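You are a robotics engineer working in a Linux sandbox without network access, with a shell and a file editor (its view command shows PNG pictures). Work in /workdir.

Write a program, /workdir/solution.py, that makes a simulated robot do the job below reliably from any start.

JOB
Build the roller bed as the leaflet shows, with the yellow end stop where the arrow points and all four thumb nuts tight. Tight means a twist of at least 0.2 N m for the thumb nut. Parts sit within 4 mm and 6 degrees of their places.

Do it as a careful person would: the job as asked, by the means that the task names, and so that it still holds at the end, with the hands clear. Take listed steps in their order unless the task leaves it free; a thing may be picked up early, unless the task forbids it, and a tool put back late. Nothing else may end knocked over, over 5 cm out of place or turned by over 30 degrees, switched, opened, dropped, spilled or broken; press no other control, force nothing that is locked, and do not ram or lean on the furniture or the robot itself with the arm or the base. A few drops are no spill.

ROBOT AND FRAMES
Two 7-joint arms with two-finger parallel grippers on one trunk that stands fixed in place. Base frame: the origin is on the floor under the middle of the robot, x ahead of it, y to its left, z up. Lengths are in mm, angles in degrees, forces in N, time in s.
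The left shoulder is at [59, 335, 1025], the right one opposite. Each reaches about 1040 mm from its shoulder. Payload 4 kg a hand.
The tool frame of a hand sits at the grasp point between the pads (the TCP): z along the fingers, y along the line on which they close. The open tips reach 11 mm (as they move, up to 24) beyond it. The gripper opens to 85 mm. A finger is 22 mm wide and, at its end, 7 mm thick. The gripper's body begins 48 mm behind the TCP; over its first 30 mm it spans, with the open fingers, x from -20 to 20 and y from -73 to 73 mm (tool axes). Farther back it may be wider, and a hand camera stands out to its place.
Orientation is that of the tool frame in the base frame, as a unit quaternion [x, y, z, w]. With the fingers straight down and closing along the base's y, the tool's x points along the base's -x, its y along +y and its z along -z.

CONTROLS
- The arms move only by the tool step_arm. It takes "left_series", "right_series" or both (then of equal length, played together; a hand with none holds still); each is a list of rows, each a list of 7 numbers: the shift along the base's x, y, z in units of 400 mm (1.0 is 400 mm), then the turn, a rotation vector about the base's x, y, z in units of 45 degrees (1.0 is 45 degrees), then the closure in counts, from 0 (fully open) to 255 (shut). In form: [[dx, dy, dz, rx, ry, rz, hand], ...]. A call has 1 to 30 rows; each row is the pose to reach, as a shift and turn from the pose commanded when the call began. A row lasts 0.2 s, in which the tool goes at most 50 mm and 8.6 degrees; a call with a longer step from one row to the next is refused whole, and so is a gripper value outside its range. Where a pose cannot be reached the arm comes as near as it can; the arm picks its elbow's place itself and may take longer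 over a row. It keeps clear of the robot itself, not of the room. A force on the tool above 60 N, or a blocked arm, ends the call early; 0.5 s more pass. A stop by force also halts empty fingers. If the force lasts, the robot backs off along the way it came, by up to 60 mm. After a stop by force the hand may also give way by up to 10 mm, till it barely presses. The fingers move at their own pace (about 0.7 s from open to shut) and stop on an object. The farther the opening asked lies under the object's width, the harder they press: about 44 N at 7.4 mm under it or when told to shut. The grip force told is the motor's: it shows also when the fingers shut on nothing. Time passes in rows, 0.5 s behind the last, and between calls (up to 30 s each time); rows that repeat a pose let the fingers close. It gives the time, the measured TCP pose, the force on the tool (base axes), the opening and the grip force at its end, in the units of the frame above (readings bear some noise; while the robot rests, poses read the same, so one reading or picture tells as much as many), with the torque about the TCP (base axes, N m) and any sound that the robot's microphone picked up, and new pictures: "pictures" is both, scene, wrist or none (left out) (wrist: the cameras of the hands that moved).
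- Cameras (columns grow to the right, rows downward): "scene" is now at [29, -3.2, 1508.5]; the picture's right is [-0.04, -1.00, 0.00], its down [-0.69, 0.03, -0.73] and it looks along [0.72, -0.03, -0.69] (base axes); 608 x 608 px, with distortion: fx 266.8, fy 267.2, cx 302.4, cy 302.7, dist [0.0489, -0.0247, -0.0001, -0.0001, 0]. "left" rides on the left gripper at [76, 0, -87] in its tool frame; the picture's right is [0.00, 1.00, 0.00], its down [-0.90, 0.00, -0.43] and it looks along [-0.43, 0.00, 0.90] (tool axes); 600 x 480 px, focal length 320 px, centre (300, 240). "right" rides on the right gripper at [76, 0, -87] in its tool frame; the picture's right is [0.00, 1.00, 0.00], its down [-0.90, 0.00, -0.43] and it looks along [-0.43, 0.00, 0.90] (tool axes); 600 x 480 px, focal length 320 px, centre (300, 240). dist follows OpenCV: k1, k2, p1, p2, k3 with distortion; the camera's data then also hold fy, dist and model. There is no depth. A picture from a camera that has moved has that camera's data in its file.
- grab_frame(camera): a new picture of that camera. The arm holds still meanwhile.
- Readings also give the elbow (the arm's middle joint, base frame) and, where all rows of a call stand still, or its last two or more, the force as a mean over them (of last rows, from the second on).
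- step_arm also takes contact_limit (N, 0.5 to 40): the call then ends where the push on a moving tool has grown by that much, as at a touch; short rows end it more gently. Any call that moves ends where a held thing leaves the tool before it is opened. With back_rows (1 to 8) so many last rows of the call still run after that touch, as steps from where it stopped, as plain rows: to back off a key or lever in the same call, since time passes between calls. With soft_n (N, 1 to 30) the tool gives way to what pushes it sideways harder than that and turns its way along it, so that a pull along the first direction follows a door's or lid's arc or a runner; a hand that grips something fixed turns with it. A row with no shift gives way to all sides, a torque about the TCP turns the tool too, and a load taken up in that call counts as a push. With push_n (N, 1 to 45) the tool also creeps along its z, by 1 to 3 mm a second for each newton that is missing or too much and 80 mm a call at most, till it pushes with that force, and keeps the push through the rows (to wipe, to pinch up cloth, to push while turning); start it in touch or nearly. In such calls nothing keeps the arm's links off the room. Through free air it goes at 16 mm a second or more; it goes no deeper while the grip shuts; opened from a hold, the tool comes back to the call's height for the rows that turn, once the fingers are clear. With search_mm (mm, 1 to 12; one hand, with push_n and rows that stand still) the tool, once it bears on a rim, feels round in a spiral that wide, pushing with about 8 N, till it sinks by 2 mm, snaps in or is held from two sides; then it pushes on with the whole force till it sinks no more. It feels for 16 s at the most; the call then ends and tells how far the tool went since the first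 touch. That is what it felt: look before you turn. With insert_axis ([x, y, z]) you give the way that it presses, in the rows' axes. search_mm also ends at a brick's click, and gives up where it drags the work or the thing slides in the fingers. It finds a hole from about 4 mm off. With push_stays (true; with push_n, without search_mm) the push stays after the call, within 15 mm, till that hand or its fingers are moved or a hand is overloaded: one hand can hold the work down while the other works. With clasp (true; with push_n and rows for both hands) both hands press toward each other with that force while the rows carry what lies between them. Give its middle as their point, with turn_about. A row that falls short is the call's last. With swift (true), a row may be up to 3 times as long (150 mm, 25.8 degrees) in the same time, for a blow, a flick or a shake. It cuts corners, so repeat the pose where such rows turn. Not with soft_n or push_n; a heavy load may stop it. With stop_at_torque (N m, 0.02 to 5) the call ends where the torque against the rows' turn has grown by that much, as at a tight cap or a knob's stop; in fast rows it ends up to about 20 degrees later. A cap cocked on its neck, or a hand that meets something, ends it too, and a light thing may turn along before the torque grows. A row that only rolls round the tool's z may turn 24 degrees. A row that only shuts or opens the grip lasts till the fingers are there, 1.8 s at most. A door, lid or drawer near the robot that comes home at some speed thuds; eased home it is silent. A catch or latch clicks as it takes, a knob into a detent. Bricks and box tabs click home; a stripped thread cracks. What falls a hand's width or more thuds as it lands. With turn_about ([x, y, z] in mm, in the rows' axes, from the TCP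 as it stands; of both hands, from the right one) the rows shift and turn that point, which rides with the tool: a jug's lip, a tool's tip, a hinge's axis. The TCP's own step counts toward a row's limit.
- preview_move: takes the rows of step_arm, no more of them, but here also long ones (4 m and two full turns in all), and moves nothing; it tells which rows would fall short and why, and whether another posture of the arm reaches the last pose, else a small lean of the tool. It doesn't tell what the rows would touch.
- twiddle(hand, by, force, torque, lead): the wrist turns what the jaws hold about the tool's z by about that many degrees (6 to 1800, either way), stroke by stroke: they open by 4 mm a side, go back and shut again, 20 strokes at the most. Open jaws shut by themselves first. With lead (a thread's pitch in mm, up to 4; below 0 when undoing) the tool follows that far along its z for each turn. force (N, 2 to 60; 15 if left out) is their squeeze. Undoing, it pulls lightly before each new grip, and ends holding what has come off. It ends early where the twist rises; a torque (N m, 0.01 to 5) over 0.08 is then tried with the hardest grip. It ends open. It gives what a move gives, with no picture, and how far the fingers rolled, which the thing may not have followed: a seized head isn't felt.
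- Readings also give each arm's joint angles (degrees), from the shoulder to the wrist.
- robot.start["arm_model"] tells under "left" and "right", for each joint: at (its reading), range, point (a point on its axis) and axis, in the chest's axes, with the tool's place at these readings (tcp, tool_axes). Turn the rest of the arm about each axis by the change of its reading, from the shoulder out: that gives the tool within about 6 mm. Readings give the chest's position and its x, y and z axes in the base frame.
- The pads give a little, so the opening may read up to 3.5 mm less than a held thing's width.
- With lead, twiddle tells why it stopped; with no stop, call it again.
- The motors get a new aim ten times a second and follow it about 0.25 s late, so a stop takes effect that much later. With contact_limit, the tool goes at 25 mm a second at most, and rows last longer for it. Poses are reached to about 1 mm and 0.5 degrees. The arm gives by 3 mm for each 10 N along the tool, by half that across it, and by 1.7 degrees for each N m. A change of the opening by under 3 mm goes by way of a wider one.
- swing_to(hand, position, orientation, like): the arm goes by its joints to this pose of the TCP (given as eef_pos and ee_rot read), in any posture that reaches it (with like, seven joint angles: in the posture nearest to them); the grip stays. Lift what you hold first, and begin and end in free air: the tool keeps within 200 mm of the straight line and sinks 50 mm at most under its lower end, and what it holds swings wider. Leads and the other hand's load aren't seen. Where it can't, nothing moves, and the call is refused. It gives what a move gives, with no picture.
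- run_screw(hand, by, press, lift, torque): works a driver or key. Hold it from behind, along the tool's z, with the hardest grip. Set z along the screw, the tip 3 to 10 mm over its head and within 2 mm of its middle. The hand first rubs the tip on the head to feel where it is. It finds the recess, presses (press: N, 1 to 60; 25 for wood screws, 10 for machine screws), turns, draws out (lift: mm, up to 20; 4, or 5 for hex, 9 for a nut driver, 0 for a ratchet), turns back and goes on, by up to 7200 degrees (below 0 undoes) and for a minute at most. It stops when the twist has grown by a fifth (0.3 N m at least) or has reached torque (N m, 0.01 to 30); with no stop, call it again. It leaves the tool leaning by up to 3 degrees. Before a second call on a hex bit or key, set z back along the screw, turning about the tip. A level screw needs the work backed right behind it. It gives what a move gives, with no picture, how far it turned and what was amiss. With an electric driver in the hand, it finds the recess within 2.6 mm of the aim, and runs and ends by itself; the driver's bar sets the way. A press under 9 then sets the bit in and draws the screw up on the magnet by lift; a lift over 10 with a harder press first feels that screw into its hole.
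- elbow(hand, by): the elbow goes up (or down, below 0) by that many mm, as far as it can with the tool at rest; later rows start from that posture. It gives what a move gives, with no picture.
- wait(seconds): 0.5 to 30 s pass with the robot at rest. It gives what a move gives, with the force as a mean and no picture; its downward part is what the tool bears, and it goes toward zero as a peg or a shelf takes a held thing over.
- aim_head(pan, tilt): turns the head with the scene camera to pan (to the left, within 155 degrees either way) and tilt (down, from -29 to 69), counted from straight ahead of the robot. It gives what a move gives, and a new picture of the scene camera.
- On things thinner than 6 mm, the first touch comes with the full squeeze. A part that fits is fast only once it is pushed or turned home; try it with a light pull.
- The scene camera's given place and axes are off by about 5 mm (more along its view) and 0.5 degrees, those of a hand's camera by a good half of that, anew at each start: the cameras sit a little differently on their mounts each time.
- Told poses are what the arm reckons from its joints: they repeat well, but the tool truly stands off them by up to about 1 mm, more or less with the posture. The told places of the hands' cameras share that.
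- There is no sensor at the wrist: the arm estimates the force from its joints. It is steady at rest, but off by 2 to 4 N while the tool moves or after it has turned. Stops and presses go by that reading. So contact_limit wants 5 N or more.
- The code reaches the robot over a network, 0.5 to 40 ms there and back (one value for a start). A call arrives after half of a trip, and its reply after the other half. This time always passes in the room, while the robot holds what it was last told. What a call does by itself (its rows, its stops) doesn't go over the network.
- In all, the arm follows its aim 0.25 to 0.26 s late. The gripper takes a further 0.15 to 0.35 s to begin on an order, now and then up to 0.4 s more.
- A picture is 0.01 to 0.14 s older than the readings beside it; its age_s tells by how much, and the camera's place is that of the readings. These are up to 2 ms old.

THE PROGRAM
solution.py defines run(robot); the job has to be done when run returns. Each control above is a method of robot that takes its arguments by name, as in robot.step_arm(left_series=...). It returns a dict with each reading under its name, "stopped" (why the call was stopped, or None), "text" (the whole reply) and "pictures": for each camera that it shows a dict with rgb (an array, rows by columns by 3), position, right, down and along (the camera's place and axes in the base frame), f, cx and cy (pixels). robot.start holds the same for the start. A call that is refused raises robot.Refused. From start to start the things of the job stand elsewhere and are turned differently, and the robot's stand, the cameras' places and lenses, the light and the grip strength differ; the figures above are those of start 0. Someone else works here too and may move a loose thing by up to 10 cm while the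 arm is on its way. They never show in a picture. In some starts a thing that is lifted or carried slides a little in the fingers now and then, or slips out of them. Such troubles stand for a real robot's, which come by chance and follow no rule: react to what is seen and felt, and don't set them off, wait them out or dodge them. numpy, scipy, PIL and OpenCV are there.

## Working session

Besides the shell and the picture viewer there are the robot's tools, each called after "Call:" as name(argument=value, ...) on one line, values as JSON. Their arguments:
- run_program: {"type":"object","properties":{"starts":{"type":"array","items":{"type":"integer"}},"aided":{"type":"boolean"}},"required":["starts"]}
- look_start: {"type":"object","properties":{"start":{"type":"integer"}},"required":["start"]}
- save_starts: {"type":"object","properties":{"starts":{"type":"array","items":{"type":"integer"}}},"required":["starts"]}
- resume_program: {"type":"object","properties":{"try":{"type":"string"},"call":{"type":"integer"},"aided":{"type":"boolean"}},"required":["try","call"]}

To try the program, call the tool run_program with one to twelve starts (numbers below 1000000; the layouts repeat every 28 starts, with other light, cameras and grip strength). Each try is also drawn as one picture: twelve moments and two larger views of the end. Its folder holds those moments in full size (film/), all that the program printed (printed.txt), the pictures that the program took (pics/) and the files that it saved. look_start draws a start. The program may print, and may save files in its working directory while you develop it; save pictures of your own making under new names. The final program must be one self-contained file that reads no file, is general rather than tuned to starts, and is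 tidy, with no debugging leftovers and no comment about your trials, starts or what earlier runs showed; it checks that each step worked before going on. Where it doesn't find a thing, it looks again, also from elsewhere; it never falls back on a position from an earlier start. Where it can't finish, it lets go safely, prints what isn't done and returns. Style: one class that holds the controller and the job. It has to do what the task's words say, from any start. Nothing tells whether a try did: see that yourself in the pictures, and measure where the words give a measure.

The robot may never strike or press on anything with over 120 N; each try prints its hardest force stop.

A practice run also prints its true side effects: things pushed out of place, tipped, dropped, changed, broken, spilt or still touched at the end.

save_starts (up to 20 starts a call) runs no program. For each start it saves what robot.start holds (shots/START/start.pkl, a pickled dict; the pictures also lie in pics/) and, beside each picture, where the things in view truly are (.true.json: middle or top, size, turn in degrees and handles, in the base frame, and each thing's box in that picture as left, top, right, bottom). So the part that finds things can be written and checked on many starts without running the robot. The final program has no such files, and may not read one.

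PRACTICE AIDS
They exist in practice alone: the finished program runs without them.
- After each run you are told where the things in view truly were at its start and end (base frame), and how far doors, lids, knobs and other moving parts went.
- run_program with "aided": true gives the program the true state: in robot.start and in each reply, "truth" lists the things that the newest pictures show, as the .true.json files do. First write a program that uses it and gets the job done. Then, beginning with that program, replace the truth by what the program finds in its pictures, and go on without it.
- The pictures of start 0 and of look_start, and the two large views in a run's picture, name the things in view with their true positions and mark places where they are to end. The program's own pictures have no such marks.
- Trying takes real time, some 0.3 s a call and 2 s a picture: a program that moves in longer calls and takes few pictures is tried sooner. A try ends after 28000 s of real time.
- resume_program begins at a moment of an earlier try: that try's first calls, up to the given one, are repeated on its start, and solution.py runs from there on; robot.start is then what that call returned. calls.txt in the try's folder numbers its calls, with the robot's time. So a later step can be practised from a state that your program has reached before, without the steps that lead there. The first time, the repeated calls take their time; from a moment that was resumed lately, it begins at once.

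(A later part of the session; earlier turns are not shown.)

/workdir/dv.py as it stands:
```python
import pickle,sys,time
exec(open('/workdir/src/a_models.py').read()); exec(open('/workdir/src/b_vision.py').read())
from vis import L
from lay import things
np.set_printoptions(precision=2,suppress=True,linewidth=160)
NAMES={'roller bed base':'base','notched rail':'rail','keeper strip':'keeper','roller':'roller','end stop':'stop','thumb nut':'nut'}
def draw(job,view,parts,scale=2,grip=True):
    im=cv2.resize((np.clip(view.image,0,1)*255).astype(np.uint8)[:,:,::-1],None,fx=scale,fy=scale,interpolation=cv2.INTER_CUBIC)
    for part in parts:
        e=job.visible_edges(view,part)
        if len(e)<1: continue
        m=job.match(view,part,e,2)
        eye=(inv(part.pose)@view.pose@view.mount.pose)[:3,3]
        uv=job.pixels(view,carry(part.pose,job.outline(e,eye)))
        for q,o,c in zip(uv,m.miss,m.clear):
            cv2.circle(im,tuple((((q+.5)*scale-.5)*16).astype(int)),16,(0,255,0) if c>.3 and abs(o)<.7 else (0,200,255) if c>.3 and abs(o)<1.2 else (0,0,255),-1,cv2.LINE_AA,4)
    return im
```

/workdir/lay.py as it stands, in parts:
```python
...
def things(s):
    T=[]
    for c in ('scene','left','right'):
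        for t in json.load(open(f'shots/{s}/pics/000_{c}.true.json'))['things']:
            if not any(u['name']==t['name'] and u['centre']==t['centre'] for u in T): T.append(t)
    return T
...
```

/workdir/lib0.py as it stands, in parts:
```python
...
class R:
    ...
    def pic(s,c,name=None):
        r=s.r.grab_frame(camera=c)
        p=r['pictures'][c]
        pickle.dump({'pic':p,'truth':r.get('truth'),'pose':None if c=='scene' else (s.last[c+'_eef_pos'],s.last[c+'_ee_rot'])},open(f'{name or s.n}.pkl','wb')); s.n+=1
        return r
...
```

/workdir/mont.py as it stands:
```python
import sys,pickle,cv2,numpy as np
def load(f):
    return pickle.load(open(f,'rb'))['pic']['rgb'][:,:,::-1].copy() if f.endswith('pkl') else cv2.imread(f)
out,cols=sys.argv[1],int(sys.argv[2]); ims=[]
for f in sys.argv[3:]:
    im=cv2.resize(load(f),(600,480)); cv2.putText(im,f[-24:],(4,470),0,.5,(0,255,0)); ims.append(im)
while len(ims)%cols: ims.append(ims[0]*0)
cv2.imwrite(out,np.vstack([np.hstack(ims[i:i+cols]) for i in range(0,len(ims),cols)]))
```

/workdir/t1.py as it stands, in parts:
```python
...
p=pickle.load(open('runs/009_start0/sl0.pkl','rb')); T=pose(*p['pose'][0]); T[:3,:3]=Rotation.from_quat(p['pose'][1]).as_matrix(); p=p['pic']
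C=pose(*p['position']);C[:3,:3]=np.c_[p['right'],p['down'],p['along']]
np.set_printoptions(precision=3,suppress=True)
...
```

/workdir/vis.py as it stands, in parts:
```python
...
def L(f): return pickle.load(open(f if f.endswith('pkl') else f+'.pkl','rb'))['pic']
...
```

```bash
cd /workdir && cat > src/a_models.py <<'EOF'
"""Builds the roller bed: rails, rollers, keeper strips, end stop and thumb nuts, in the leaflet's order.

Parts are found and measured by fitting their edges to the pictures of the hand cameras.
Poses are 4 x 4 matrices, lengths in mm, angles in degrees. A part's frame lies in the middle
of its underside (a roller's on its axis), with x along its length and z up.
"""
from itertools import product
from types import SimpleNamespace

import cv2
import numpy as np
from numpy.linalg import inv, norm
from scipy.spatial.transform import Rotation

HANDS = {"left": 1, "right": -1}
SIGNS = (1, -1)
TABLE = 740.0                         # height of the work table
PLATE, RAIL, STRIP = 12.0, 28.0, 4.0  # heights of the base plate, a rail, and the strip of a keeper or stop
STUD_X, STUD_Y, STUD_TOP = 145.0, 75.0, 57.0
STUDS = list(product((STUD_X, -STUD_X), (STUD_Y, -STUD_Y)))
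NOTCHES = (np.arange(6) - 2.5) * 48.0
ROLLER_RADIUS = 14.0
AXLE_HEIGHT = 33.0                    # of a roller that lies in its notches


# ---------------------------------------------------------------- poses

def pose(x=0.0, y=0.0, z=0.0, yaw=0.0, pitch=0.0, roll=0.0):
    matrix = np.eye(4)
    matrix[:3, :3] = Rotation.from_euler("ZYX", [yaw, pitch, roll], degrees=True).as_matrix()
    matrix[:3, 3] = x, y, z
    return matrix


def tool_pose(x, y, z, yaw=0.0, lean=0.0):
    """Fingers down, the camera on the side that yaw points to, the fingers leaning toward that side."""
    return pose(x, y, z, yaw, -lean, 180)


def figures(tool):
    """The arguments of pose() for a tool that points downward."""
    yaw, pitch, roll = Rotation.from_matrix(tool[:3, :3]).as_euler("ZYX", degrees=True)
    return np.array([*tool[:3, 3], yaw, pitch, roll % 360])


def raised(matrix, height):
    return pose(z=height) @ matrix


def nudge(step):
    """The pose of a shift and a rotation vector."""
    matrix = pose(*step[:3])
    matrix[:3, :3] = Rotation.from_rotvec(step[3:], degrees=True).as_matrix()
    return matrix


def offset(start, end):
    """Shift and rotation vector from one pose to another, in the axes of the first."""
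    change = inv(start) @ end
    return np.r_[change[:3, 3], Rotation.from_matrix(change[:3, :3]).as_rotvec(degrees=True)]


def carry(matrix, points):
    return points @ matrix[:3, :3].T + matrix[:3, 3]


def heading(matrix):
    return np.degrees(np.arctan2(matrix[1, 0], matrix[0, 0]))


# ---------------------------------------------------------------- shapes
# An edge sample is a row of point, direction and radius. With a radius it stands for the
# outline of a cylinder round that point. A solid is convex, given as 14 bounding planes.

def line(start, end, count, radius=0.0):
    start, along = np.array(start, float), np.subtract(end, start)
    share = 0.05 + 0.9 * (np.arange(count) + 0.5) / count
    return np.c_[start + share[:, None] * along, np.tile([*along / norm(along), radius], (count, 1))]


def path(corners, z, spacing):
    return np.vstack([line([*a, z], [*b, z], max(2, round(norm(np.subtract(b, a)) / spacing)))
                      for a, b in zip(corners, corners[1:])])


def rectangle(half_x, half_y, z, long_count, short_count, x=0.0):
    return np.vstack([side for s in SIGNS for side in (
        line([x - half_x, s * half_y, z], [x + half_x, s * half_y, z], long_count),
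        line([x + s * half_x, -half_y, z], [x + s * half_x, half_y, z], short_count))])


def ring(centre, radius, count, axis=2):
    turn = np.arange(count) * 2 * np.pi / count
    u, v = np.delete(np.eye(3), axis, 0)
    cos, sin = np.cos(turn)[:, None], np.sin(turn)[:, None]
    return np.c_[centre + radius * (cos * u + sin * v), cos * v - sin * u, np.zeros(count)]


def rod(start, end, radius, count):
    return np.vstack([line(start, end, count, s * radius) for s in SIGNS])


def block(corner, opposite):
    low, high = np.minimum(corner, opposite), np.maximum(corner, opposite)
    return np.resize(np.r_[np.c_[np.eye(3), -high], np.c_[-np.eye(3), low]], (14, 4))


def drum(start, end, radius):
    along = np.subtract(end, start) / norm(np.subtract(end, start))
    sides = ring(np.zeros(3), 1.0, 12, np.argmax(abs(along)))[:, :3]
    return np.r_[np.c_[sides, -sides @ start - 0.96 * radius], [[*along, -along @ end], [*-along, along @ start]]]


def shape(edges, solids, colour=None, paint=()):
    """A part's model; at the paint points it shows the colour."""
    return SimpleNamespace(edges=np.vstack(edges), solids=np.array(solids), colour=colour,
                           paint=np.reshape(paint, (-1, 3)).astype(float))


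def base_shape():
    arrow = [(-20, -6), (40, -6), (40, -18), (75, 0), (40, 18), (40, 6), (-20, 6), (-20, -6)]
    edges = [rectangle(165, 90, PLATE, 40, 24), path(arrow, PLATE, 6), rectangle(10, 30, PLATE, 3, 8, x=135)]
    edges += [rod([x, y, PLATE], [x, y, STUD_TOP - 3], 3, 7) for x, y in STUDS]
    studs = [drum([x, y, PLATE], [x, y, STUD_TOP - 1], 3) for x, y in STUDS]
    return shape(edges, [block([-165, -90, 0], [165, 90, PLATE])] + studs)


def rail_shape():
    edges = [rectangle(157, 10, RAIL, 40, 6), rectangle(157, 10, 0, 24, 4)]
    edges += [ring([s * STUD_X, 0, RAIL], 3.5, 10) for s in SIGNS]
    edges += [path([(x - 7, 10), (x - 7, -4), (x + 7, -4), (x + 7, 10)], RAIL, 4) for x in NOTCHES]
    return shape(edges, [block([-157, -10, 0], [157, 10, RAIL])])


def strip_shape(length, width, hole, fin, height, colour=None):
    """A flat strip with a hole at each end and a fin along its middle; sizes are from the middle."""
    edges = [rectangle(length, width, STRIP, round(length / 4), 6), rectangle(fin, 2, height, round(fin / 5), 2)]
    edges += [ring([s * hole, 0, STRIP], 3.5, 12) for s in SIGNS]
    solids = [block([-length, -width, 0], [length, width, STRIP]), block([-fin, -2, STRIP], [fin, 2, height])]
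    return shape(edges, solids, colour, [(x, s * 6, STRIP) for x in np.linspace(-hole, hole, 7) for s in SIGNS])


def roller_shape():
    edges = [rod([-58, 0, 0], [58, 0, 0], ROLLER_RADIUS, 24)]
    for s in SIGNS:
        edges += [ring([s * 60, 0, 0], 12.7, 20, 0), ring([s * 63.5, 0, 0], 12.5, 20, 0),
                  ring([s * 77, 0, 0], 3, 6, 0), rod([s * 66, 0, 0], [s * 77, 0, 0], 3, 4)]
    solids = [drum([-x, 0, 0], [x, 0, 0], radius) for x, radius in ((59, ROLLER_RADIUS), (63.5, 12.5), (77, 3))]
    return shape(edges, solids, "blue", [(s * 62, y, np.sqrt(156 - y * y)) for s in SIGNS for y in (-8, 0, 8)])


def nut_shape():
    edges = [ring([0, 0, 18], 13.2, 24), ring([0, 0, 7], 13.2, 24), ring([0, 0, 18], 3.1, 10),
             rod([0, 0, 8], [0, 0, 17], 13.2, 3)]
    solids = [drum([0, 0, 7], [0, 0, 18], 13.2), drum([0, 0, 0], [0, 0, 7], 7)]
    return shape(edges, solids, "red", ring([0, 0, 18], 9, 8)[:, :3])


def fingertip(opening):
    """How far the fingers reach beyond the TCP."""
    return 24.2 - 13.0 * ((opening - 8.0) / 77.0) ** 2


def gripper_solids(opening):
    gap, tip = opening / 2, fingertip(opening)
    solids = [block([-38, -45, -160], [38, 45, -48])]
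    for s in SIGNS:
        solids += [block([-11, s * gap, tip - 20], [11, s * (gap + 7.5), tip]),
                   block([-11, s * gap, tip - 40], [11, s * (gap + 14), tip - 18]),
                   block([-20, s * min(gap, 22), -60], [20, s * (gap + 30), tip - 38]),
                   block([-20, s * 20, -110], [20, s * (55 + gap / 2.3), -40])]
    return np.array(solids)


def outline(edges, eye):
    """The points of edge samples, those of cylinders as the eye sees them."""
    points, along, radius = edges[:, :3], edges[:, 3:6], edges[:, 6:]
    toward = np.cross(along, np.cross(eye - points, along))
    distance = norm(toward, axis=1, keepdims=True) + 1e-6
    sine = np.minimum(abs(radius) / distance, 1)
    return points + (abs(radius) * sine * toward + radius * np.sqrt(1 - sine ** 2) * np.cross(along, toward)) / distance


def hidden(points, eye, solids):
    """Which points a solid hides from the eye."""
    depth = solids[..., :3] @ points.T + solids[..., 3:] + 0.2
    change = solids[..., :3] @ (eye - points).T + 1e-9
    crossing = -depth / change
    enter = np.where(change < 0, crossing, 0).max(1)
    leave = np.where(change > 0, crossing, 1).min(1)
    return (np.maximum(enter, 0) < np.minimum(leave, 1)).any(0)


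def clearance(points, solids):
    """About how far the nearest point lies outside the solids."""
    return (solids[..., :3] @ points.T + solids[..., 3:]).max(1).min(initial=np.inf)


# ---------------------------------------------------------------- the kit
# slots: where parts of the kind belong on the base; turns: yaws that leave a part looking the same;
# rest: height of its frame where it is laid out; width: between the fingers; floor: how low the
# fingertips may go on it; shifts, leans: grasps along its length, the best first; hover: how far over
# its slot it is lined up.

def kind(model, slots=(), turns=(0,), rest=0.0, width=0.0, floor=0.0, shifts=(0,), leans=(0,), hover=0.0):
    return SimpleNamespace(**locals())


KINDS = {
    "base": kind(base_shape(), [np.eye(4)]),
    "rail": kind(rail_shape(), [pose(0, -STUD_Y, PLATE), pose(0, STUD_Y, PLATE, 180)],
                 width=20, floor=7, shifts=(0, -48, 48), leans=(15, 20, 25, 10, 5, 0, 30), hover=50),
    "roller": kind(roller_shape(), [pose(x, 0, AXLE_HEIGHT, 90) for x in NOTCHES], (0, 180), rest=18.8,
                   width=28, floor=-7, shifts=(0, 15, -15), leans=(0, 10, 20, 30), hover=22),
    "keeper": kind(strip_shape(157, 10, STUD_X, 118, 22), [pose(0, s * STUD_Y, PLATE + RAIL) for s in SIGNS], (0, 180),
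                   width=4, floor=6, shifts=(25, 40, 10, -20), leans=(20, 25, 15, 30, 10, 0), hover=22),
    "stop": kind(strip_shape(85, 9, STUD_Y, 45, 32, "yellow"), [pose(STUD_X, 0, PLATE + RAIL + STRIP, 90)], (0, 180),
                 width=4, floor=12, shifts=(0, 20, -20), leans=(0, 10, 20, 30), hover=18),
    "nut": kind(nut_shape(), [pose(x, y, STUD_TOP) for x, y in STUDS], range(0, 360, 30),
                width=26, floor=5, leans=(0, 10, 20, 25, 30, 35), hover=6),
}
CAMERA = pose(76, 0, -86.5, yaw=90, roll=-25.5)  # a hand camera in its tool's frame
SHOULDER = np.array([60.0, 330.0, 1025.0])       # the left one
WRIST, EASY_REACH, FULL_REACH = 309.5, 695.0, 728.0  # TCP to wrist; shoulder to wrist

# How far each figure of a pose (shift, turn) may be off when it is fitted to a picture.
LYING = np.array([30, 30, 0.5, 0.1, 0.1, 15])
LOOSE = np.array([30, 30, 6, 1, 3, 15])
HELD = np.array([8, 1.5, 3, 0.3, 4, 1])
MOUNT = np.array([2.5, 2.5, 4, 0.4, 0.4, 0.4])
TOLD = np.array([0.4, 0.4, 0.4, 0.06, 0.06, 0.06])
EOF
cat > src/b_vision.py <<'EOF'


class RollerBedBuilder:
    def __init__(self, robot):
        self.robot = robot
        self.reading = robot.start
        self.aim = {hand: self.measured(hand) for hand in HANDS}
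        self.opening = dict.fromkeys(HANDS, 85.0)
        self.held = dict.fromkeys(HANDS)
        self.mounts = {hand: SimpleNamespace(pose=np.eye(4)) for hand in HANDS}
        self.parts = []      # the base, with all that is built onto it, and the loose parts
        self.base = None
        self.vacated = []    # poses from which parts were taken
        self.open_slots = {name: list(KINDS[name].slots) for name in KINDS if name != "base"}

    # ------------------------------------------------------------ measuring in pictures

    def view_of(self, hand, picture):
        camera = pose(*picture["position"])
        camera[:3, :3] = Rotation.from_matrix(np.c_[picture["right"], picture["down"], picture["along"]]).as_matrix()
        image = cv2.GaussianBlur((np.asarray(picture["rgb"], np.float32) / 255) ** 0.7, (0, 0), 0.7)
        red, green, blue = np.log(image + 0.02).transpose(2, 0, 1)
        tints = {"red": np.minimum(red + blue - 2 * green - 0.15, red - blue) / 0.2,
                 "yellow": (2 * green - red - blue - 0.05) / 0.15, "blue": (blue - red - 0.25) / 0.15}
        return SimpleNamespace(
            pose=camera, mount=self.mounts[hand], tool=camera @ inv(CAMERA), opening=self.reading[hand + "_width"],
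            image=image, tints={name: cv2.dilate(np.clip(tint, 0, 1), None) for name, tint in tints.items()},
            focal=picture["f"], centre=np.array([picture["cx"], picture["cy"]]) - 0.5)

    def look(self, hand):
        view = self.view_of(hand, self.robot.grab_frame(camera=hand)["pictures"][hand])
        if self.held[hand]:
            self.held[hand].pose = view.tool @ self.held[hand].grip
        return view

    @staticmethod
    def pixels(view, points):
        seen = carry(inv(view.pose @ view.mount.pose), points)
        return (seen[..., :2] / np.maximum(seen[..., 2:], 1) * view.focal + view.centre).astype(np.float32)

    def others(self, part):
        return [other for other in self.parts if other is not part]

    def in_sight(self, view, part, points):
        """Which of these points of a part are in the picture, with nothing in front of them."""
        points = carry(part.pose, points)
        inside = (abs(self.pixels(view, points) - view.centre) < view.centre - 5).all(1)
        solids = [p.model.solids @ inv(p.pose) for p in [part] + self.others(part)]
        solids.append((gripper_solids(view.opening) - [0, 0, 0, 1.5]) @ inv(view.tool))
        inside[inside] = ~hidden(points[inside], (view.pose @ view.mount.pose)[:3, 3], np.vstack(solids))
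        return inside

    def visible_edges(self, view, part):
        eye = (inv(part.pose) @ view.pose @ view.mount.pose)[:3, 3]
        return part.model.edges[self.in_sight(view, part, outline(part.model.edges, eye))]

    def match(self, view, part, edges, reach):
        """Looks across each edge sample for the edge in the picture, within reach pixels.

        Gives how far off it lies, how clear it is (0 to 1), and how a step of the part and a step
        of the camera would move the sample."""
        placed = inv(view.pose @ view.mount.pose) @ part.pose
        points = outline(edges, inv(placed)[:3, 3])
        seen = carry(placed, points)
        plane = np.cross(seen, edges[:, 3:6] @ placed[:3, :3].T)
        plane /= norm(plane[:, :2], axis=1, keepdims=True) + 1e-9
        across = plane[:, None, None, :2]
        steps = np.arange(-reach - 1, reach + 1.01, 0.5)
        grid = (self.pixels(view, carry(part.pose, points))[:, None, None] + steps[:, None, None] * across
                + np.array([[-1], [0], [1]]) * across[..., ::-1] * [1, -1])
        profile = cv2.remap(view.image, grid.reshape(len(edges), -1, 2).astype(np.float32), None, cv2.INTER_LINEAR,
                            borderMode=cv2.BORDER_REPLICATE).reshape(len(edges), -1, 3, 3).mean(2)
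        slope = norm(profile[:, 2:] - profile[:, :-2], axis=2)
        before, middle, after, steps = slope[:, :-2], slope[:, 1:-1], slope[:, 2:], steps[2:-2]
        peaks = middle * (middle >= before) * (middle > after)
        best = np.arange(len(edges)), (np.sqrt(peaks) * np.exp(-(steps / reach) ** 2)).argmax(1)
        bend = np.minimum(before[best] - 2 * middle[best] + after[best], -1e-6)
        miss = steps[best[1]] + np.clip(0.25 * (before[best] - after[best]) / bend, -0.5, 0.5)
        pull = plane * view.focal / seen[:, 2:]
        part_pull = pull @ placed[:3, :3]
        return SimpleNamespace(miss=miss, clear=np.clip((peaks[best] - 0.008) / 0.03, 0, 1),
                               by_part=np.c_[part_pull, np.radians(np.cross(points, part_pull))],
                               by_camera=-np.c_[pull, np.radians(np.cross(seen, pull))])

    def fit(self, views, loose, reaches=(6, 4, 3, 2, 2)):
        """Adjusts the poses of parts, camera mounts or views till the parts' edges meet those in the pictures.

        loose pairs each of these things with how far its pose may be off."""
        column = {id(thing): slice(6 * i, 6 * i + 6) for i, (thing, _) in enumerate(loose)}
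        first = [thing.pose for thing, _ in loose]
        stiffness = np.concatenate([slack for _, slack in loose]) ** -2.0
        sightings = [(view, part, self.visible_edges(view, part))
                     for view in views for part, _ in loose if hasattr(part, "model")]
        for reach in reaches:
            normal = np.diag(stiffness)
            drive = stiffness * np.concatenate([offset(thing.pose, was) for (thing, _), was in zip(loose, first)])
            for view, part, edges in sightings:
                if len(edges) < 5:
                    continue
                found = self.match(view, part, edges, reach)
                weight = found.clear / (1 + (found.miss / (0.25 * reach)) ** 2) * 5 / reach ** 2
                effect = np.zeros((len(edges), len(drive)))
                effect[:, column[id(part)]] = found.by_part
                for thing in (view, view.mount):
                    if id(thing) in column:
                        effect[:, column[id(thing)]] = found.by_camera
                normal += effect.T @ (effect * weight[:, None])
                drive += effect.T @ (weight * found.miss)
            step = np.linalg.solve(normal, drive)
            for thing, _ in loose:
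                thing.pose = thing.pose @ nudge(step[column[id(thing)]])

    def agreement(self, view, part):
        """How well the picture bears out a part's pose, 0 to 1: by its lengthwise edges, its other edges and its colour."""
        edges = self.visible_edges(view, part)
        if len(edges) < 10:
            return 0.0
        found = self.match(view, part, edges, 2)
        met = (abs(found.miss) < 1.2) * np.minimum(2 * found.clear, 1)
        lengthwise = abs(edges[:, 3]) > 0.8
        score = np.sqrt(np.prod([met[group].sum() / (group.sum() + 1) for group in (lengthwise, ~lengthwise)]))
        paint = part.model.paint[self.in_sight(view, part, part.model.paint)]
        if part.model.colour and len(paint):
            column, row = np.rint(self.pixels(view, carry(part.pose, paint))).astype(int).T
            score *= min(1.0, 0.5 + view.tints[part.model.colour][row, column].mean())
        return score

    # ------------------------------------------------------------ finding parts

    def likely_poses(self, view, name, model, resting, middle, span, count):
        """Where, within span of a middle, the outline of a part that rests so best matches the picture."""
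        cell, bins = 2.0, 12
        above = carry(inv(resting), np.array([0, 0, 1e5]))
        points, along = outline(model.edges, above), model.edges[:, 3:6] @ resting[:3, :3].T
        keep = ~hidden(points, above, model.solids) & (abs(along[:, 2]) < 0.5)
        lengthwise = abs(model.edges[keep, 3]) > 0.8
        weights = 0.5 / np.where(lengthwise, lengthwise.sum(), (~lengthwise).sum())
        bearings = np.degrees(np.arctan2(along[keep, 1], along[keep, 0]))
        points = carry(resting, points[keep])
        size = norm(points[:, :2], axis=1).max()
        rim, inner = int(size / cell) + 2, int(span / cell)
        axis = np.arange(-inner - rim, inner + rim + 1) * cell

        def from_above(image, height):
            grid = np.stack(np.broadcast_arrays(middle[0] + axis[:, None], middle[1] + axis, height), -1)
            return cv2.remap(image, self.pixels(view, grid), None, cv2.INTER_LINEAR, borderMode=cv2.BORDER_REPLICATE)

        def edge_maps(height):
            flat = from_above(view.image, height)
            by_x, by_y = cv2.Sobel(flat, -1, 0, 1, scale=0.125), cv2.Sobel(flat, -1, 1, 0, scale=0.125)
            slopes = [norm(by_y * np.cos(a) - by_x * np.sin(a), axis=2)
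                      for a in np.linspace(0, np.pi, bins, endpoint=False, dtype=np.float32)]
            return [cv2.dilate(np.clip((slopes[i] - 2 * slopes[i - bins // 2] - 0.004) / 0.03, 0, 1), None)
                    for i in range(bins)]

        def gather(maps, places, yaw, shares):
            total = np.zeros((2 * inner + 1,) * 2, np.float32)
            cells = np.rint(carry(pose(yaw=yaw), places)[:, :2] / cell).astype(int) + rim
            for image, (i, j), share in zip(maps, cells, shares):
                total += float(share) * image[i:i + len(total), j:j + len(total)]
            return total

        levels = np.round(points[:, 2] / 4)
        answers = {level: edge_maps(points[levels == level, 2].mean()) for level in set(levels)}
        paint = carry(resting, model.paint)
        tint = cv2.dilate(from_above(view.tints[model.colour], paint[:, 2].mean()), None) if model.colour else None
        best, best_yaw = np.zeros((2, 2 * inner + 1, 2 * inner + 1), np.float32)
        for yaw in np.arange(0, 180 if 180 in KINDS[name].turns else 360, np.degrees(2.5 * cell / size)):
            ways = np.rint((bearings + yaw) / 180 * bins).astype(int) % bins
            score = gather([answers[level][way] for level, way in zip(levels, ways)], points, yaw, weights)
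            if model.colour:
                score *= 0.5 + gather([tint] * len(paint), paint, yaw, [0.5 / len(paint)] * len(paint))
            best_yaw[score > best] = yaw
            np.maximum(best, score, out=best)
        best = cv2.GaussianBlur(best, (0, 0), 0.6)
        for _ in range(count):
            i, j = np.unravel_index(best.argmax(), best.shape)
            yield pose(middle[0] + axis[rim + i], middle[1] + axis[rim + j], 0, best_yaw[i, j]) @ resting
            best[max(i - 4, 0):i + 5, max(j - 4, 0):j + 5] = 0

    def overlaps(self, part):
        points = carry(part.pose, part.model.edges[:, :3])
        return any(clearance(points, other.model.solids @ inv(other.pose)) < -4
                   or other.name == part.name and norm(other.pose[:3, 3] - part.pose[:3, 3]) < 15
                   for other in self.others(part))

    def search(self, view, name, middle, span, wanted):
        """Adds up to so many parts of a kind that the picture shows and that aren't known yet."""
        model, found = KINDS[name].model, []
        for guess in self.likely_poses(view, name, model, pose(z=TABLE + KINDS[name].rest), middle, span, 6):
            for yaw in (0,) if 180 in KINDS[name].turns else (0, 180):
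                part = SimpleNamespace(name=name, model=model, pose=guess @ pose(yaw=yaw))
                self.fit([view], [(part, LYING * [1, 1, 8, 1, 1, 1])])
                found.append((self.agreement(view, part), part))
        for score, part in sorted(found, key=lambda entry: -entry[0]):
            self.note("search", name, round(score, 2), part.pose[:3, 3].round(1), round(heading(part.pose), 1))
            if wanted and score > 0.7 and not self.overlaps(part):
                self.parts.append(part)
                wanted -= 1

    def loose(self, name):
        return [part for part in self.parts if part.name == name]

    def missing(self, name):
        return (1 if name == "base" else len(self.open_slots[name])) - len(self.loose(name))

    def survey(self):
        """Finds the parts from the hands' lookouts, and gives the pictures."""
        views = [self.look(hand) for hand in HANDS]
        for name, view in product(KINDS, views):
            if self.missing(name):
                self.search(view, name, view.pose[:2, 3] + [170, 0], 270, self.missing(name))
        return views

    def calibrate(self, views):
        """Finds how the cameras sit on the hands, from the parts seen from above and from two sides."""
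        self.base = self.loose("base")[0]
        parts = [(part, LYING * [1, 1, 0.2, 0.2, 0.2, 1]) for part in self.parts]
        mounts = [(mount, MOUNT) for mount in self.mounts.values()]
        for part in self.parts:
            part.pose[2, 3] = TABLE + KINDS[part.name].rest
        self.fit(views, parts + mounts, (6, 6, 4, 3, 2))
        for yaw in (-70, 70):
            views += self.side_views(yaw)
            self.fit(views, parts + mounts + [(view, TOLD) for view in views], (8, 6, 4, 3, 2, 2))
            self.note("mounts", *[offset(np.eye(4), m.pose).round(2) for m in self.mounts.values()])

    def side_views(self, yaw):
        self.move({hand: tool_pose(650, self.base.pose[1, 3] + side * 155, TABLE + 150, yaw)
                   for hand, side in HANDS.items()})
        return [self.look(hand) for hand in HANDS]

    def measure(self, view, part, slack):
        """Fits one part to a picture; if the picture doesn't bear it out, the part keeps its pose."""
        was = part.pose
        self.fit([view], [(part, slack)], (8, 6, 4, 3, 2, 2))
        score = self.agreement(view, part)
        self.note("measure", part.name, round(score, 2), offset(was, part.pose).round(2), view=view, part=part)
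        if score < 0.5:
            part.pose = was
        return score >= 0.5
EOF
cat > t3.py <<'EOF'
from dv import *
class J(RollerBedBuilder):
    def __init__(s,n):
        s.n=n; s.k=0
        super().__init__(SimpleNamespace(start={'left_width':85,'right_width':85}))
    def measured(s,h): return np.eye(4)
    def note(s,*a,**k):
        if a[0]!='search' or a[2]>.66: s.log.append(a)
    def look(s,h): return s.view_of(h,L(f'runs/009_start{s.n}/s{h[0]}0'))
    def side_views(s,yaw): return [s.view_of(h,L(f'runs/009_start{s.n}/c{h[0]}{int(yaw>0)}')) for h in HANDS]
for n in map(int,sys.argv[1:]):
    t0=time.time(); j=J(n); j.log=[]; V=j.survey(); t1=time.time(); j.calibrate(V)
    print(n,'times',round(t1-t0,1),round(time.time()-t1,1),'missing',{k:j.missing(k) for k in KINDS if j.missing(k)})
    print('  ',' '.join(f'{a[1][:3]}{a[2]:.2f}({a[3][0]:.0f},{a[4]:.0f})' for a in j.log if a[0]=='search'))
    for a in j.log:
        if a[0]=='mounts': print('  ',*a)
    T=[t for t in things(n) if t['name'] in NAMES]
    E=[]
    for p in j.parts:
        t=min((t for t in T if NAMES[t['name']]==p.name),key=lambda t:norm(p.pose[:2,3]-t['centre'][:2]))
        E.append(f"{p.name[:3]}{(p.pose[:2,3]-t['centre'][:2]).round(1)}"+(f"{(heading(p.pose)-t['yaw']+180)%360-180:.1f}" if p.name in('rail','base') else ''))
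    print('  ',' '.join(E))
    cv2.imwrite(f'pics/cal{n}.png',np.vstack([np.hstack([draw(j,v,j.parts,1.5) for v in V[i:i+2]]) for i in (2,4)]))
EOF
python3 t3.py 0 1 6 8 13 15 18 21
```

```text
0 times 8.2 0.8 missing {}
   bas0.97(687,-91) bas0.80(687,89) rai0.84(690,-1) rai0.77(690,179) rai0.93(704,-3) rai0.76(704,177) rol0.87(548,90) rol0.85(607,90) rol0.80(667,90) rol0.90(629,106) rol0.90(688,106) rol0.89(571,106) kee0.92(683,-1) kee0.97(776,1) kee0.85(720,177) sto0.93(549,84) nut0.92(819,152) nut0.91(749,43) nut0.96(773,-0) nut0.95(830,87)
   mounts [-1.23  2.67 -8.73  0.17  0.25  0.12] [-0.64  0.11 -1.78 -0.25  0.43 -0.13]
   mounts [-0.93  2.5  -8.55  0.1   0.21  0.23] [ 1.22  2.83 -0.59 -0.12  0.24  0.08]
   bas[-0.7  0.7]-0.3 rai[0.3 0.9]0.4 rai[-0.8  0.8]0.1 rol[-0.7  1.3] rol[-0.8  0.7] rol[-0.5  1.3] rol[-1.1  0.1] rol[-0.2  0.8] rol[-0.9  0.4] kee[-0.4  0.8] kee[-0.1  0. ] sto[-0.5  0.7] nut[-0.   0.9] nut[0.1 1.4] nut[0.1 0.1] nut[0.  0.3]Traceback (most recent call last):
  File "/workdir/t3.py", line 23, in <module>
    cv2.imwrite(f'pics/cal{n}.png',np.vstack([np.hstack([draw(j,v,j.parts,1.5) for v in V[i:i+2]]) for i in (2,4)]))
                                                         ~~~~^^^^^^^^^^^^^^^^^
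  File "/workdir/dv.py", line 14, in draw
    uv=job.pixels(view,carry(part.pose,job.outline(e,eye)))
                                       ^^^^^^^^^^^
AttributeError: 'J' object has no attribute 'outline'
```

```bash
cd /workdir && sed -i 's/job.outline/outline/' dv.py && python3 t3.py 0 1 6 8 13 15 18 21
```

```text
0 times 8.7 1.1 missing {}
   bas0.97(687,-91) bas0.80(687,89) rai0.84(690,-1) rai0.77(690,179) rai0.93(704,-3) rai0.76(704,177) rol0.87(548,90) rol0.85(607,90) rol0.80(667,90) rol0.90(629,106) rol0.90(688,106) rol0.89(571,106) kee0.92(683,-1) kee0.97(776,1) kee0.85(720,177) sto0.93(549,84) nut0.92(819,152) nut0.91(749,43) nut0.96(773,-0) nut0.95(830,87)
   mounts [-1.23  2.67 -8.73  0.17  0.25  0.12] [-0.64  0.11 -1.78 -0.25  0.43 -0.13]
   mounts [-0.93  2.5  -8.55  0.1   0.21  0.23] [ 1.22  2.83 -0.59 -0.12  0.24  0.08]
   bas[-0.7  0.7]-0.3 rai[0.3 0.9]0.4 rai[-0.8  0.8]0.1 rol[-0.7  1.3] rol[-0.8  0.7] rol[-0.5  1.3] rol[-1.1  0.1] rol[-0.2  0.8] rol[-0.9  0.4] kee[-0.4  0.8] kee[-0.1  0. ] sto[-0.5  0.7] nut[-0.   0.9] nut[0.1 1.4] nut[0.1 0.1] nut[0.  0.3]
1 times 8.5 0.8 missing {}
   bas0.98(706,-93) bas0.80(706,87) rai0.96(673,0) rai0.85(673,-180) rai0.70(626,0) rai0.83(708,2) rai0.75(708,-178) rol0.90(620,90) rol0.88(560,90) rol0.79(680,89) rol0.91(615,115) rol0.90(669,115) rol0.75(562,113) kee0.96(722,1) kee0.98(685,178) sto0.98(553,92) nut0.95(660,-0) nut0.92(743,87) nut0.96(782,43) nut0.95(883,65)
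   mounts [ 1.57  1.3  -4.82  0.13 -0.06 -0.04] [-0.77 -0.13  3.3   0.   -0.11  0.05]
   mounts [ 1.61  0.9  -4.84  0.02 -0.04 -0.  ] [-0.2   1.06  3.75  0.08 -0.14  0.07]
   bas[-0.  -0.4]0.4 rai[-0.   0.6]-0.5 rai[-0.3 -0.7]-0.5 rol[0.2 0.5] rol[ 0.1 -0. ] rol[0.2 0.1] rol[-1.   0.1] rol[-1.8 -0.8] rol[0.3 0.7] kee[-0.3 -0.3] kee[-1.1 -0.8] sto[-0.8  0.1] nut[ 0.5 -0. ] nut[-0.1 -0.3] nut[-1.  -0.4] nut[-0.6 -0.9]
6 times 10.3 0.8 missing {}
   bas0.97(690,-85) bas0.78(690,95) rai0.80(749,-1) rai0.68(730,-178) rai0.68(749,179) rai0.82(712,-2) rai0.72(712,178) rol0.91(624,93) rol0.88(684,93) rol0.81(565,93) rol0.83(576,103) rol0.74(635,103) rol0.71(693,103) kee0.95(746,2) kee0.69(750,179) kee0.90(694,0) sto0.88(674,1) nut0.96(840,87) nut0.92(794,43) nut0.96(887,87) nut0.89(782,152)
   mounts [-0.45  1.39  2.5  -0.28  0.25  0.3 ] [ 1.36  1.24  1.61  0.03 -0.04  0.09]
   mounts [-0.8   0.19  2.17 -0.44  0.31  0.32] [ 1.59  1.79  1.64  0.1  -0.06  0.09]
   bas[-0.9 -0.2]0.1 rai[-1.  -0.1]-0.0 rai[-1.3 -0.4]-0.4 rol[-0.5 -0.5] rol[-0.5 -0.3] rol[-0.2 -0.4] rol[-1.8 -0.6] rol[-2.7 -0.4] rol[-1.8 -0.3] kee[-0.1 -1. ] kee[-1.8 -0.4] sto[126. 349.] nut[-0.7  0.2] nut[-46.1  99.7] nut[-1.8 -0.7] nut[-1.  -0.2]
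8 times 7.9 0.6 missing {'rail': 2, 'roller': 1}
   bas0.97(687,-90) bas0.79(687,90) rai0.68(754,5) rol0.86(569,79) rol0.83(687,79) rol0.76(628,79) rol0.81(628,78) rol0.77(568,78) kee0.94(689,179) kee0.95(674,2) sto0.93(554,100) sto0.75(553,100) nut0.93(813,174) nut0.90(807,43) nut0.93(754,65) nut0.91(771,0)
   mounts [ 2.52 -0.19 -3.94  0.45  0.13 -0.39] [-1.82 -0.76 -1.66  0.19  0.05 -0.28]
   mounts [ 2.26 -0.82 -4.    0.28  0.21 -0.31] [-0.79 -1.86 -1.76 -0.02 -0.02 -0.24]
   bas[-0.3 -0.8]0.5 rol[-0.9 -0.4] rol[-1.   0.2] rol[-1.3  0.2] rol[ 1.  -0.2] rol[ 0.8 -0. ] kee[-0.5 -0.8] kee[ 0.9 -0.9] sto[ 0.  -0.5] nut[-0.9  0.9] nut[-0.6  0.4] nut[1.3 0.6] nut[ 0.9 -0.3]
13 times 10.5 1.0 missing {}
   bas0.95(698,-90) bas0.78(698,90) rai0.90(747,0) rai0.75(747,-180) rai0.85(689,4) rai0.73(689,-176) rol0.85(674,97) rol0.85(614,97) rol0.84(555,97) rol0.81(564,82) rol0.80(624,82) rol0.73(684,82) kee0.96(704,179) kee0.92(684,4) sto0.94(545,94) nut0.95(779,43) nut0.95(843,87) nut0.96(758,0) nut0.96(816,43)
   mounts [-2.24  0.21 -6.31 -0.01 -0.06 -0.11] [-2.06  0.18 -2.61 -0.05  0.1   0.25]
   mounts [-2.31 -0.27 -6.5  -0.08 -0.02 -0.19] [-2.38  0.98 -2.39  0.07  0.11  0.16]
   bas[0.8 0.8]-0.3 rai[-0.1  0.8]0.4 rai[0.6 0.5]0.1 rol[-0.6  0.6] rol[-0.5  1.1] rol[-0.7  0.6] rol[ 1.3 -0.2] rol[0.8 0.1] rol[ 1.9 -0.7] kee[0.1 0.3] kee[ 1.3 -0.2] sto[0.4 0.2] nut[-0.2  0.9] nut[-0.1  1.4] nut[1.6 0.1] nut[ 1.7 -0.4]
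15 times 9.6 0.9 missing {'roller': 1}
   bas0.98(692,-94) bas0.81(692,86) rai0.90(682,-0) rai0.78(682,180) rai0.84(804,7) rai0.70(804,-173) rol0.83(549,86) rol0.83(669,86) rol0.81(609,86) rol0.78(562,94) rol0.70(682,94) kee0.97(720,0) kee0.91(680,-0) kee0.83(685,3) sto0.92(553,86) sto0.67(553,86) nut0.93(726,87) nut0.93(806,43) nut0.96(879,87) nut0.92(753,43)
   mounts [ 1.32 -0.68 -3.53 -0.03 -0.05 -0.02] [ 0.09  2.17 -6.32 -0.29  0.14  0.27]
   mounts [ 1.04 -0.71 -3.41 -0.07 -0.05  0.01] [ 1.2   3.14 -5.94 -0.21 -0.02  0.27]
   bas[-0.3 -1. ]0.3 rai[ 0.1 -0.4]-0.1 rai[ 0.7 -0.4]0.3 rol[0.9 0.2] rol[0.9 0.3] rol[0.9 0.3] rol[-0.1 -0.6] rol[-0.2 -0.2] kee[ 0.3 -0.1] kee[-0.4 -0.2] sto[-0.5 -0.5] nut[ 0.6 -0.2] nut[1.1 0.3] nut[ 0.9 -0.3] nut[-0.4 -0.2]
18 times 10.4 0.9 missing {}
   bas0.96(731,-85) bas0.78(731,95) rai0.86(693,-5) rai0.75(693,175) rai0.87(700,-2) rai0.71(700,178) rol0.88(619,103) rol0.87(678,103) rol0.86(561,104) rol0.91(553,94) rol0.90(613,94) rol0.85(673,94) kee0.96(696,0) kee0.96(690,178) sto0.94(563,84) nut0.94(773,43) nut0.92(779,43) nut0.96(737,108) nut0.96(835,87)
   mounts [-2.81 -1.06 -2.08  0.37 -0.07  0.1 ] [-1.21 -1.22 -2.72  0.22 -0.14  0.1 ]
   mounts [-2.92 -3.1  -2.76  0.01 -0.   -0.01] [-2.19 -3.35 -3.38  0.19 -0.01 -0.14]
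   bas[ 0.4 -0.2]-0.2 rai[ 0.  -0.6]0.2 rai[ 0.3 -1.2]-0.1 rol[-0.6 -0.1] rol[-0.4 -0.5] rol[-0.3 -0.1] rol[ 0.4 -1. ] rol[ 0.  -1.6] rol[ 0.3 -1.3] kee[-0.1 -0.5] kee[ 0.2 -1.5] sto[ 0.1 -1. ] nut[ -6.7 102.9] nut[-0.4  0.2] nut[ 1.  -1.6] nut[ 0.8 -1.1]
21 times 9.4 0.8 missing {}
   bas0.97(685,-89) bas0.79(685,91) rai0.86(694,-1) rai0.72(694,179) rai0.89(720,1) rai0.75(720,-179) rol0.89(669,97) rol0.87(610,97) rol0.85(550,97) rol0.87(604,89) rol0.86(664,89) rol0.80(543,90) kee0.96(739,176) kee0.91(710,-1) kee0.91(693,179) kee0.98(714,2) sto0.94(534,89) sto0.71(534,89) nut0.92(860,0) nut0.91(782,43) nut0.95(747,87) nut0.94(719,0)
   mounts [-0.12  0.   -0.42 -0.21  0.1   0.17] [ 1.51 -0.56 -1.98 -0.16 -0.19  0.04]
   mounts [ 0.16 -0.53 -0.57 -0.31  0.12  0.12] [ 1.47 -0.37 -1.83 -0.1  -0.17 -0.02]
   bas[0.1 0.6]0.0 rai[-0.5  0.8]-0.1 rai[0.8 0.4]0.4 rol[-0.5  0.3] rol[-0.1  0.4] rol[-0.7  0.6] rol[ 0.9 -0.2] rol[ 0.8 -0.4] rol[ 0.3 -0.4] kee[0.1 0.4] kee[0.8 0.2] sto[-0.4  0.1] nut[0.  0.7] nut[-0.1  0.7] nut[ 1.3 -0.6] nut[ 0.9 -0.1]
```

View /workdir/pics/cal0.png

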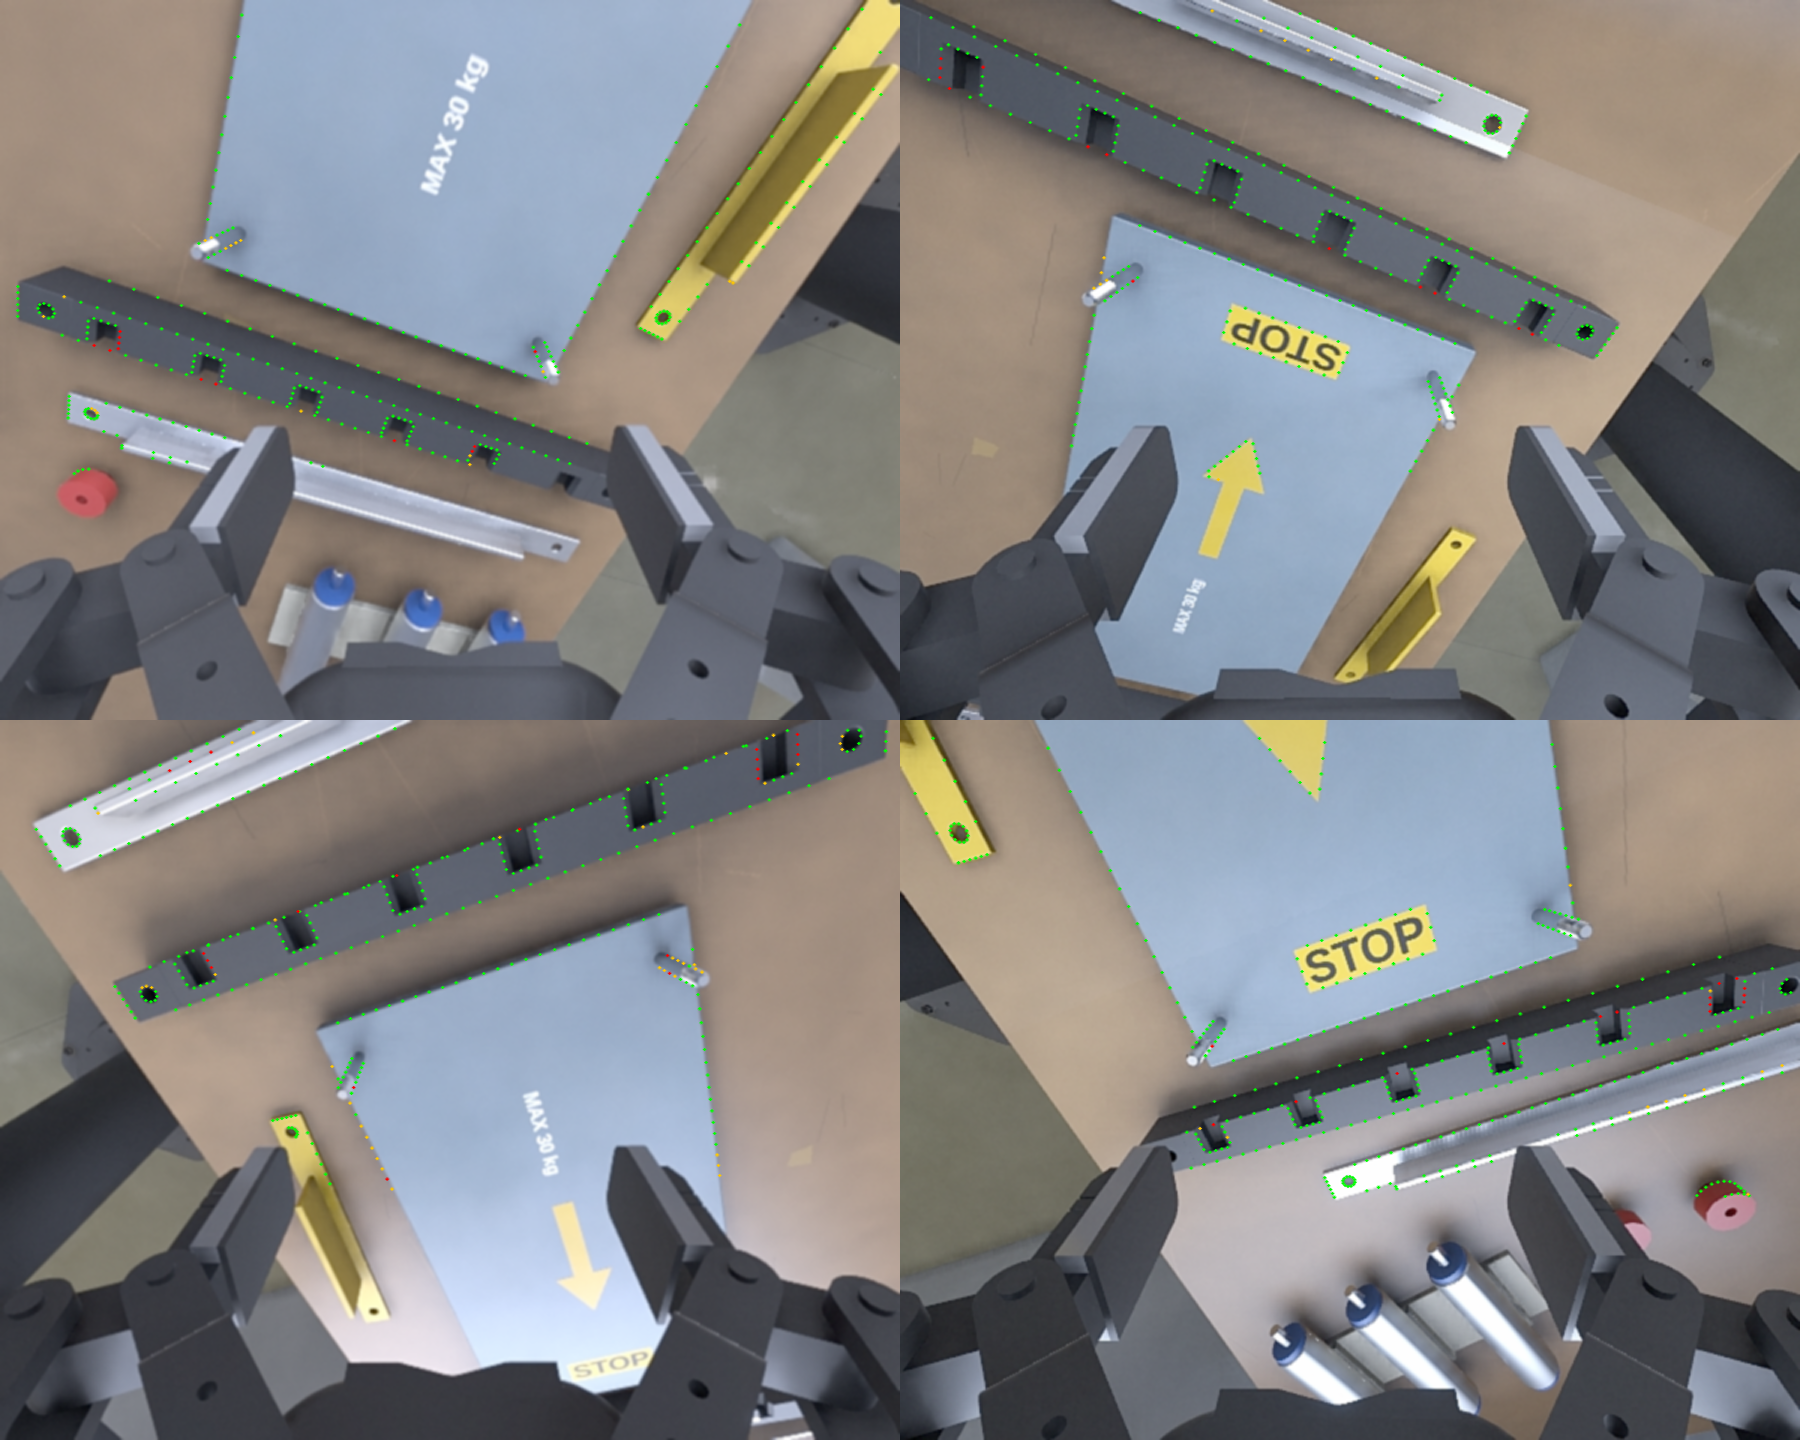

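```bash
cd /workdir && python3 mont.py pics/m.png 3 runs/009_start8/{sl0,sr0,cl1}.pkl runs/009_start15/{sl0,sr0,cr1}.pkl && python3 - <<'EOF'
from dv import *
for n in (0,1,6,8,13,15,18,21):
  o=[]
  for f in ('sl0','sr0','cl1','cr1'):
    p=L(f'runs/009_start{n}/{f}'); im=cv2.GaussianBlur((p['rgb']/255.).astype(np.float32)**.7,(0,0),.7)
    g=norm(im[:280,1:]-im[:280,:-1],axis=2)
    o.append(f"{np.median(im[:280]):.2f}/{np.median(g)*1000:.1f}/{np.percentile(g,99)*1000:.0f}")
  print(n,*o)
EOF
```

```text
0 0.66/2.8/237 0.51/3.7/198 0.52/2.6/121 0.60/3.1/176
1 0.55/3.2/208 0.55/5.6/145 0.44/3.3/116 0.60/5.3/149
6 0.39/4.7/155 0.39/6.2/121 0.34/4.9/93 0.40/6.2/115
8 0.47/3.2/210 0.40/3.2/141 0.44/3.1/106 0.54/2.9/130
13 0.42/3.9/155 0.39/7.6/126 0.38/4.1/102 0.46/7.4/118
15 0.50/5.8/189 0.44/6.5/106 0.42/6.0/112 0.48/6.6/117
18 0.55/5.8/212 0.49/3.0/160 0.45/6.1/128 0.55/2.4/158
21 0.45/2.5/189 0.46/3.4/148 0.37/2.5/101 0.48/3.1/118
```

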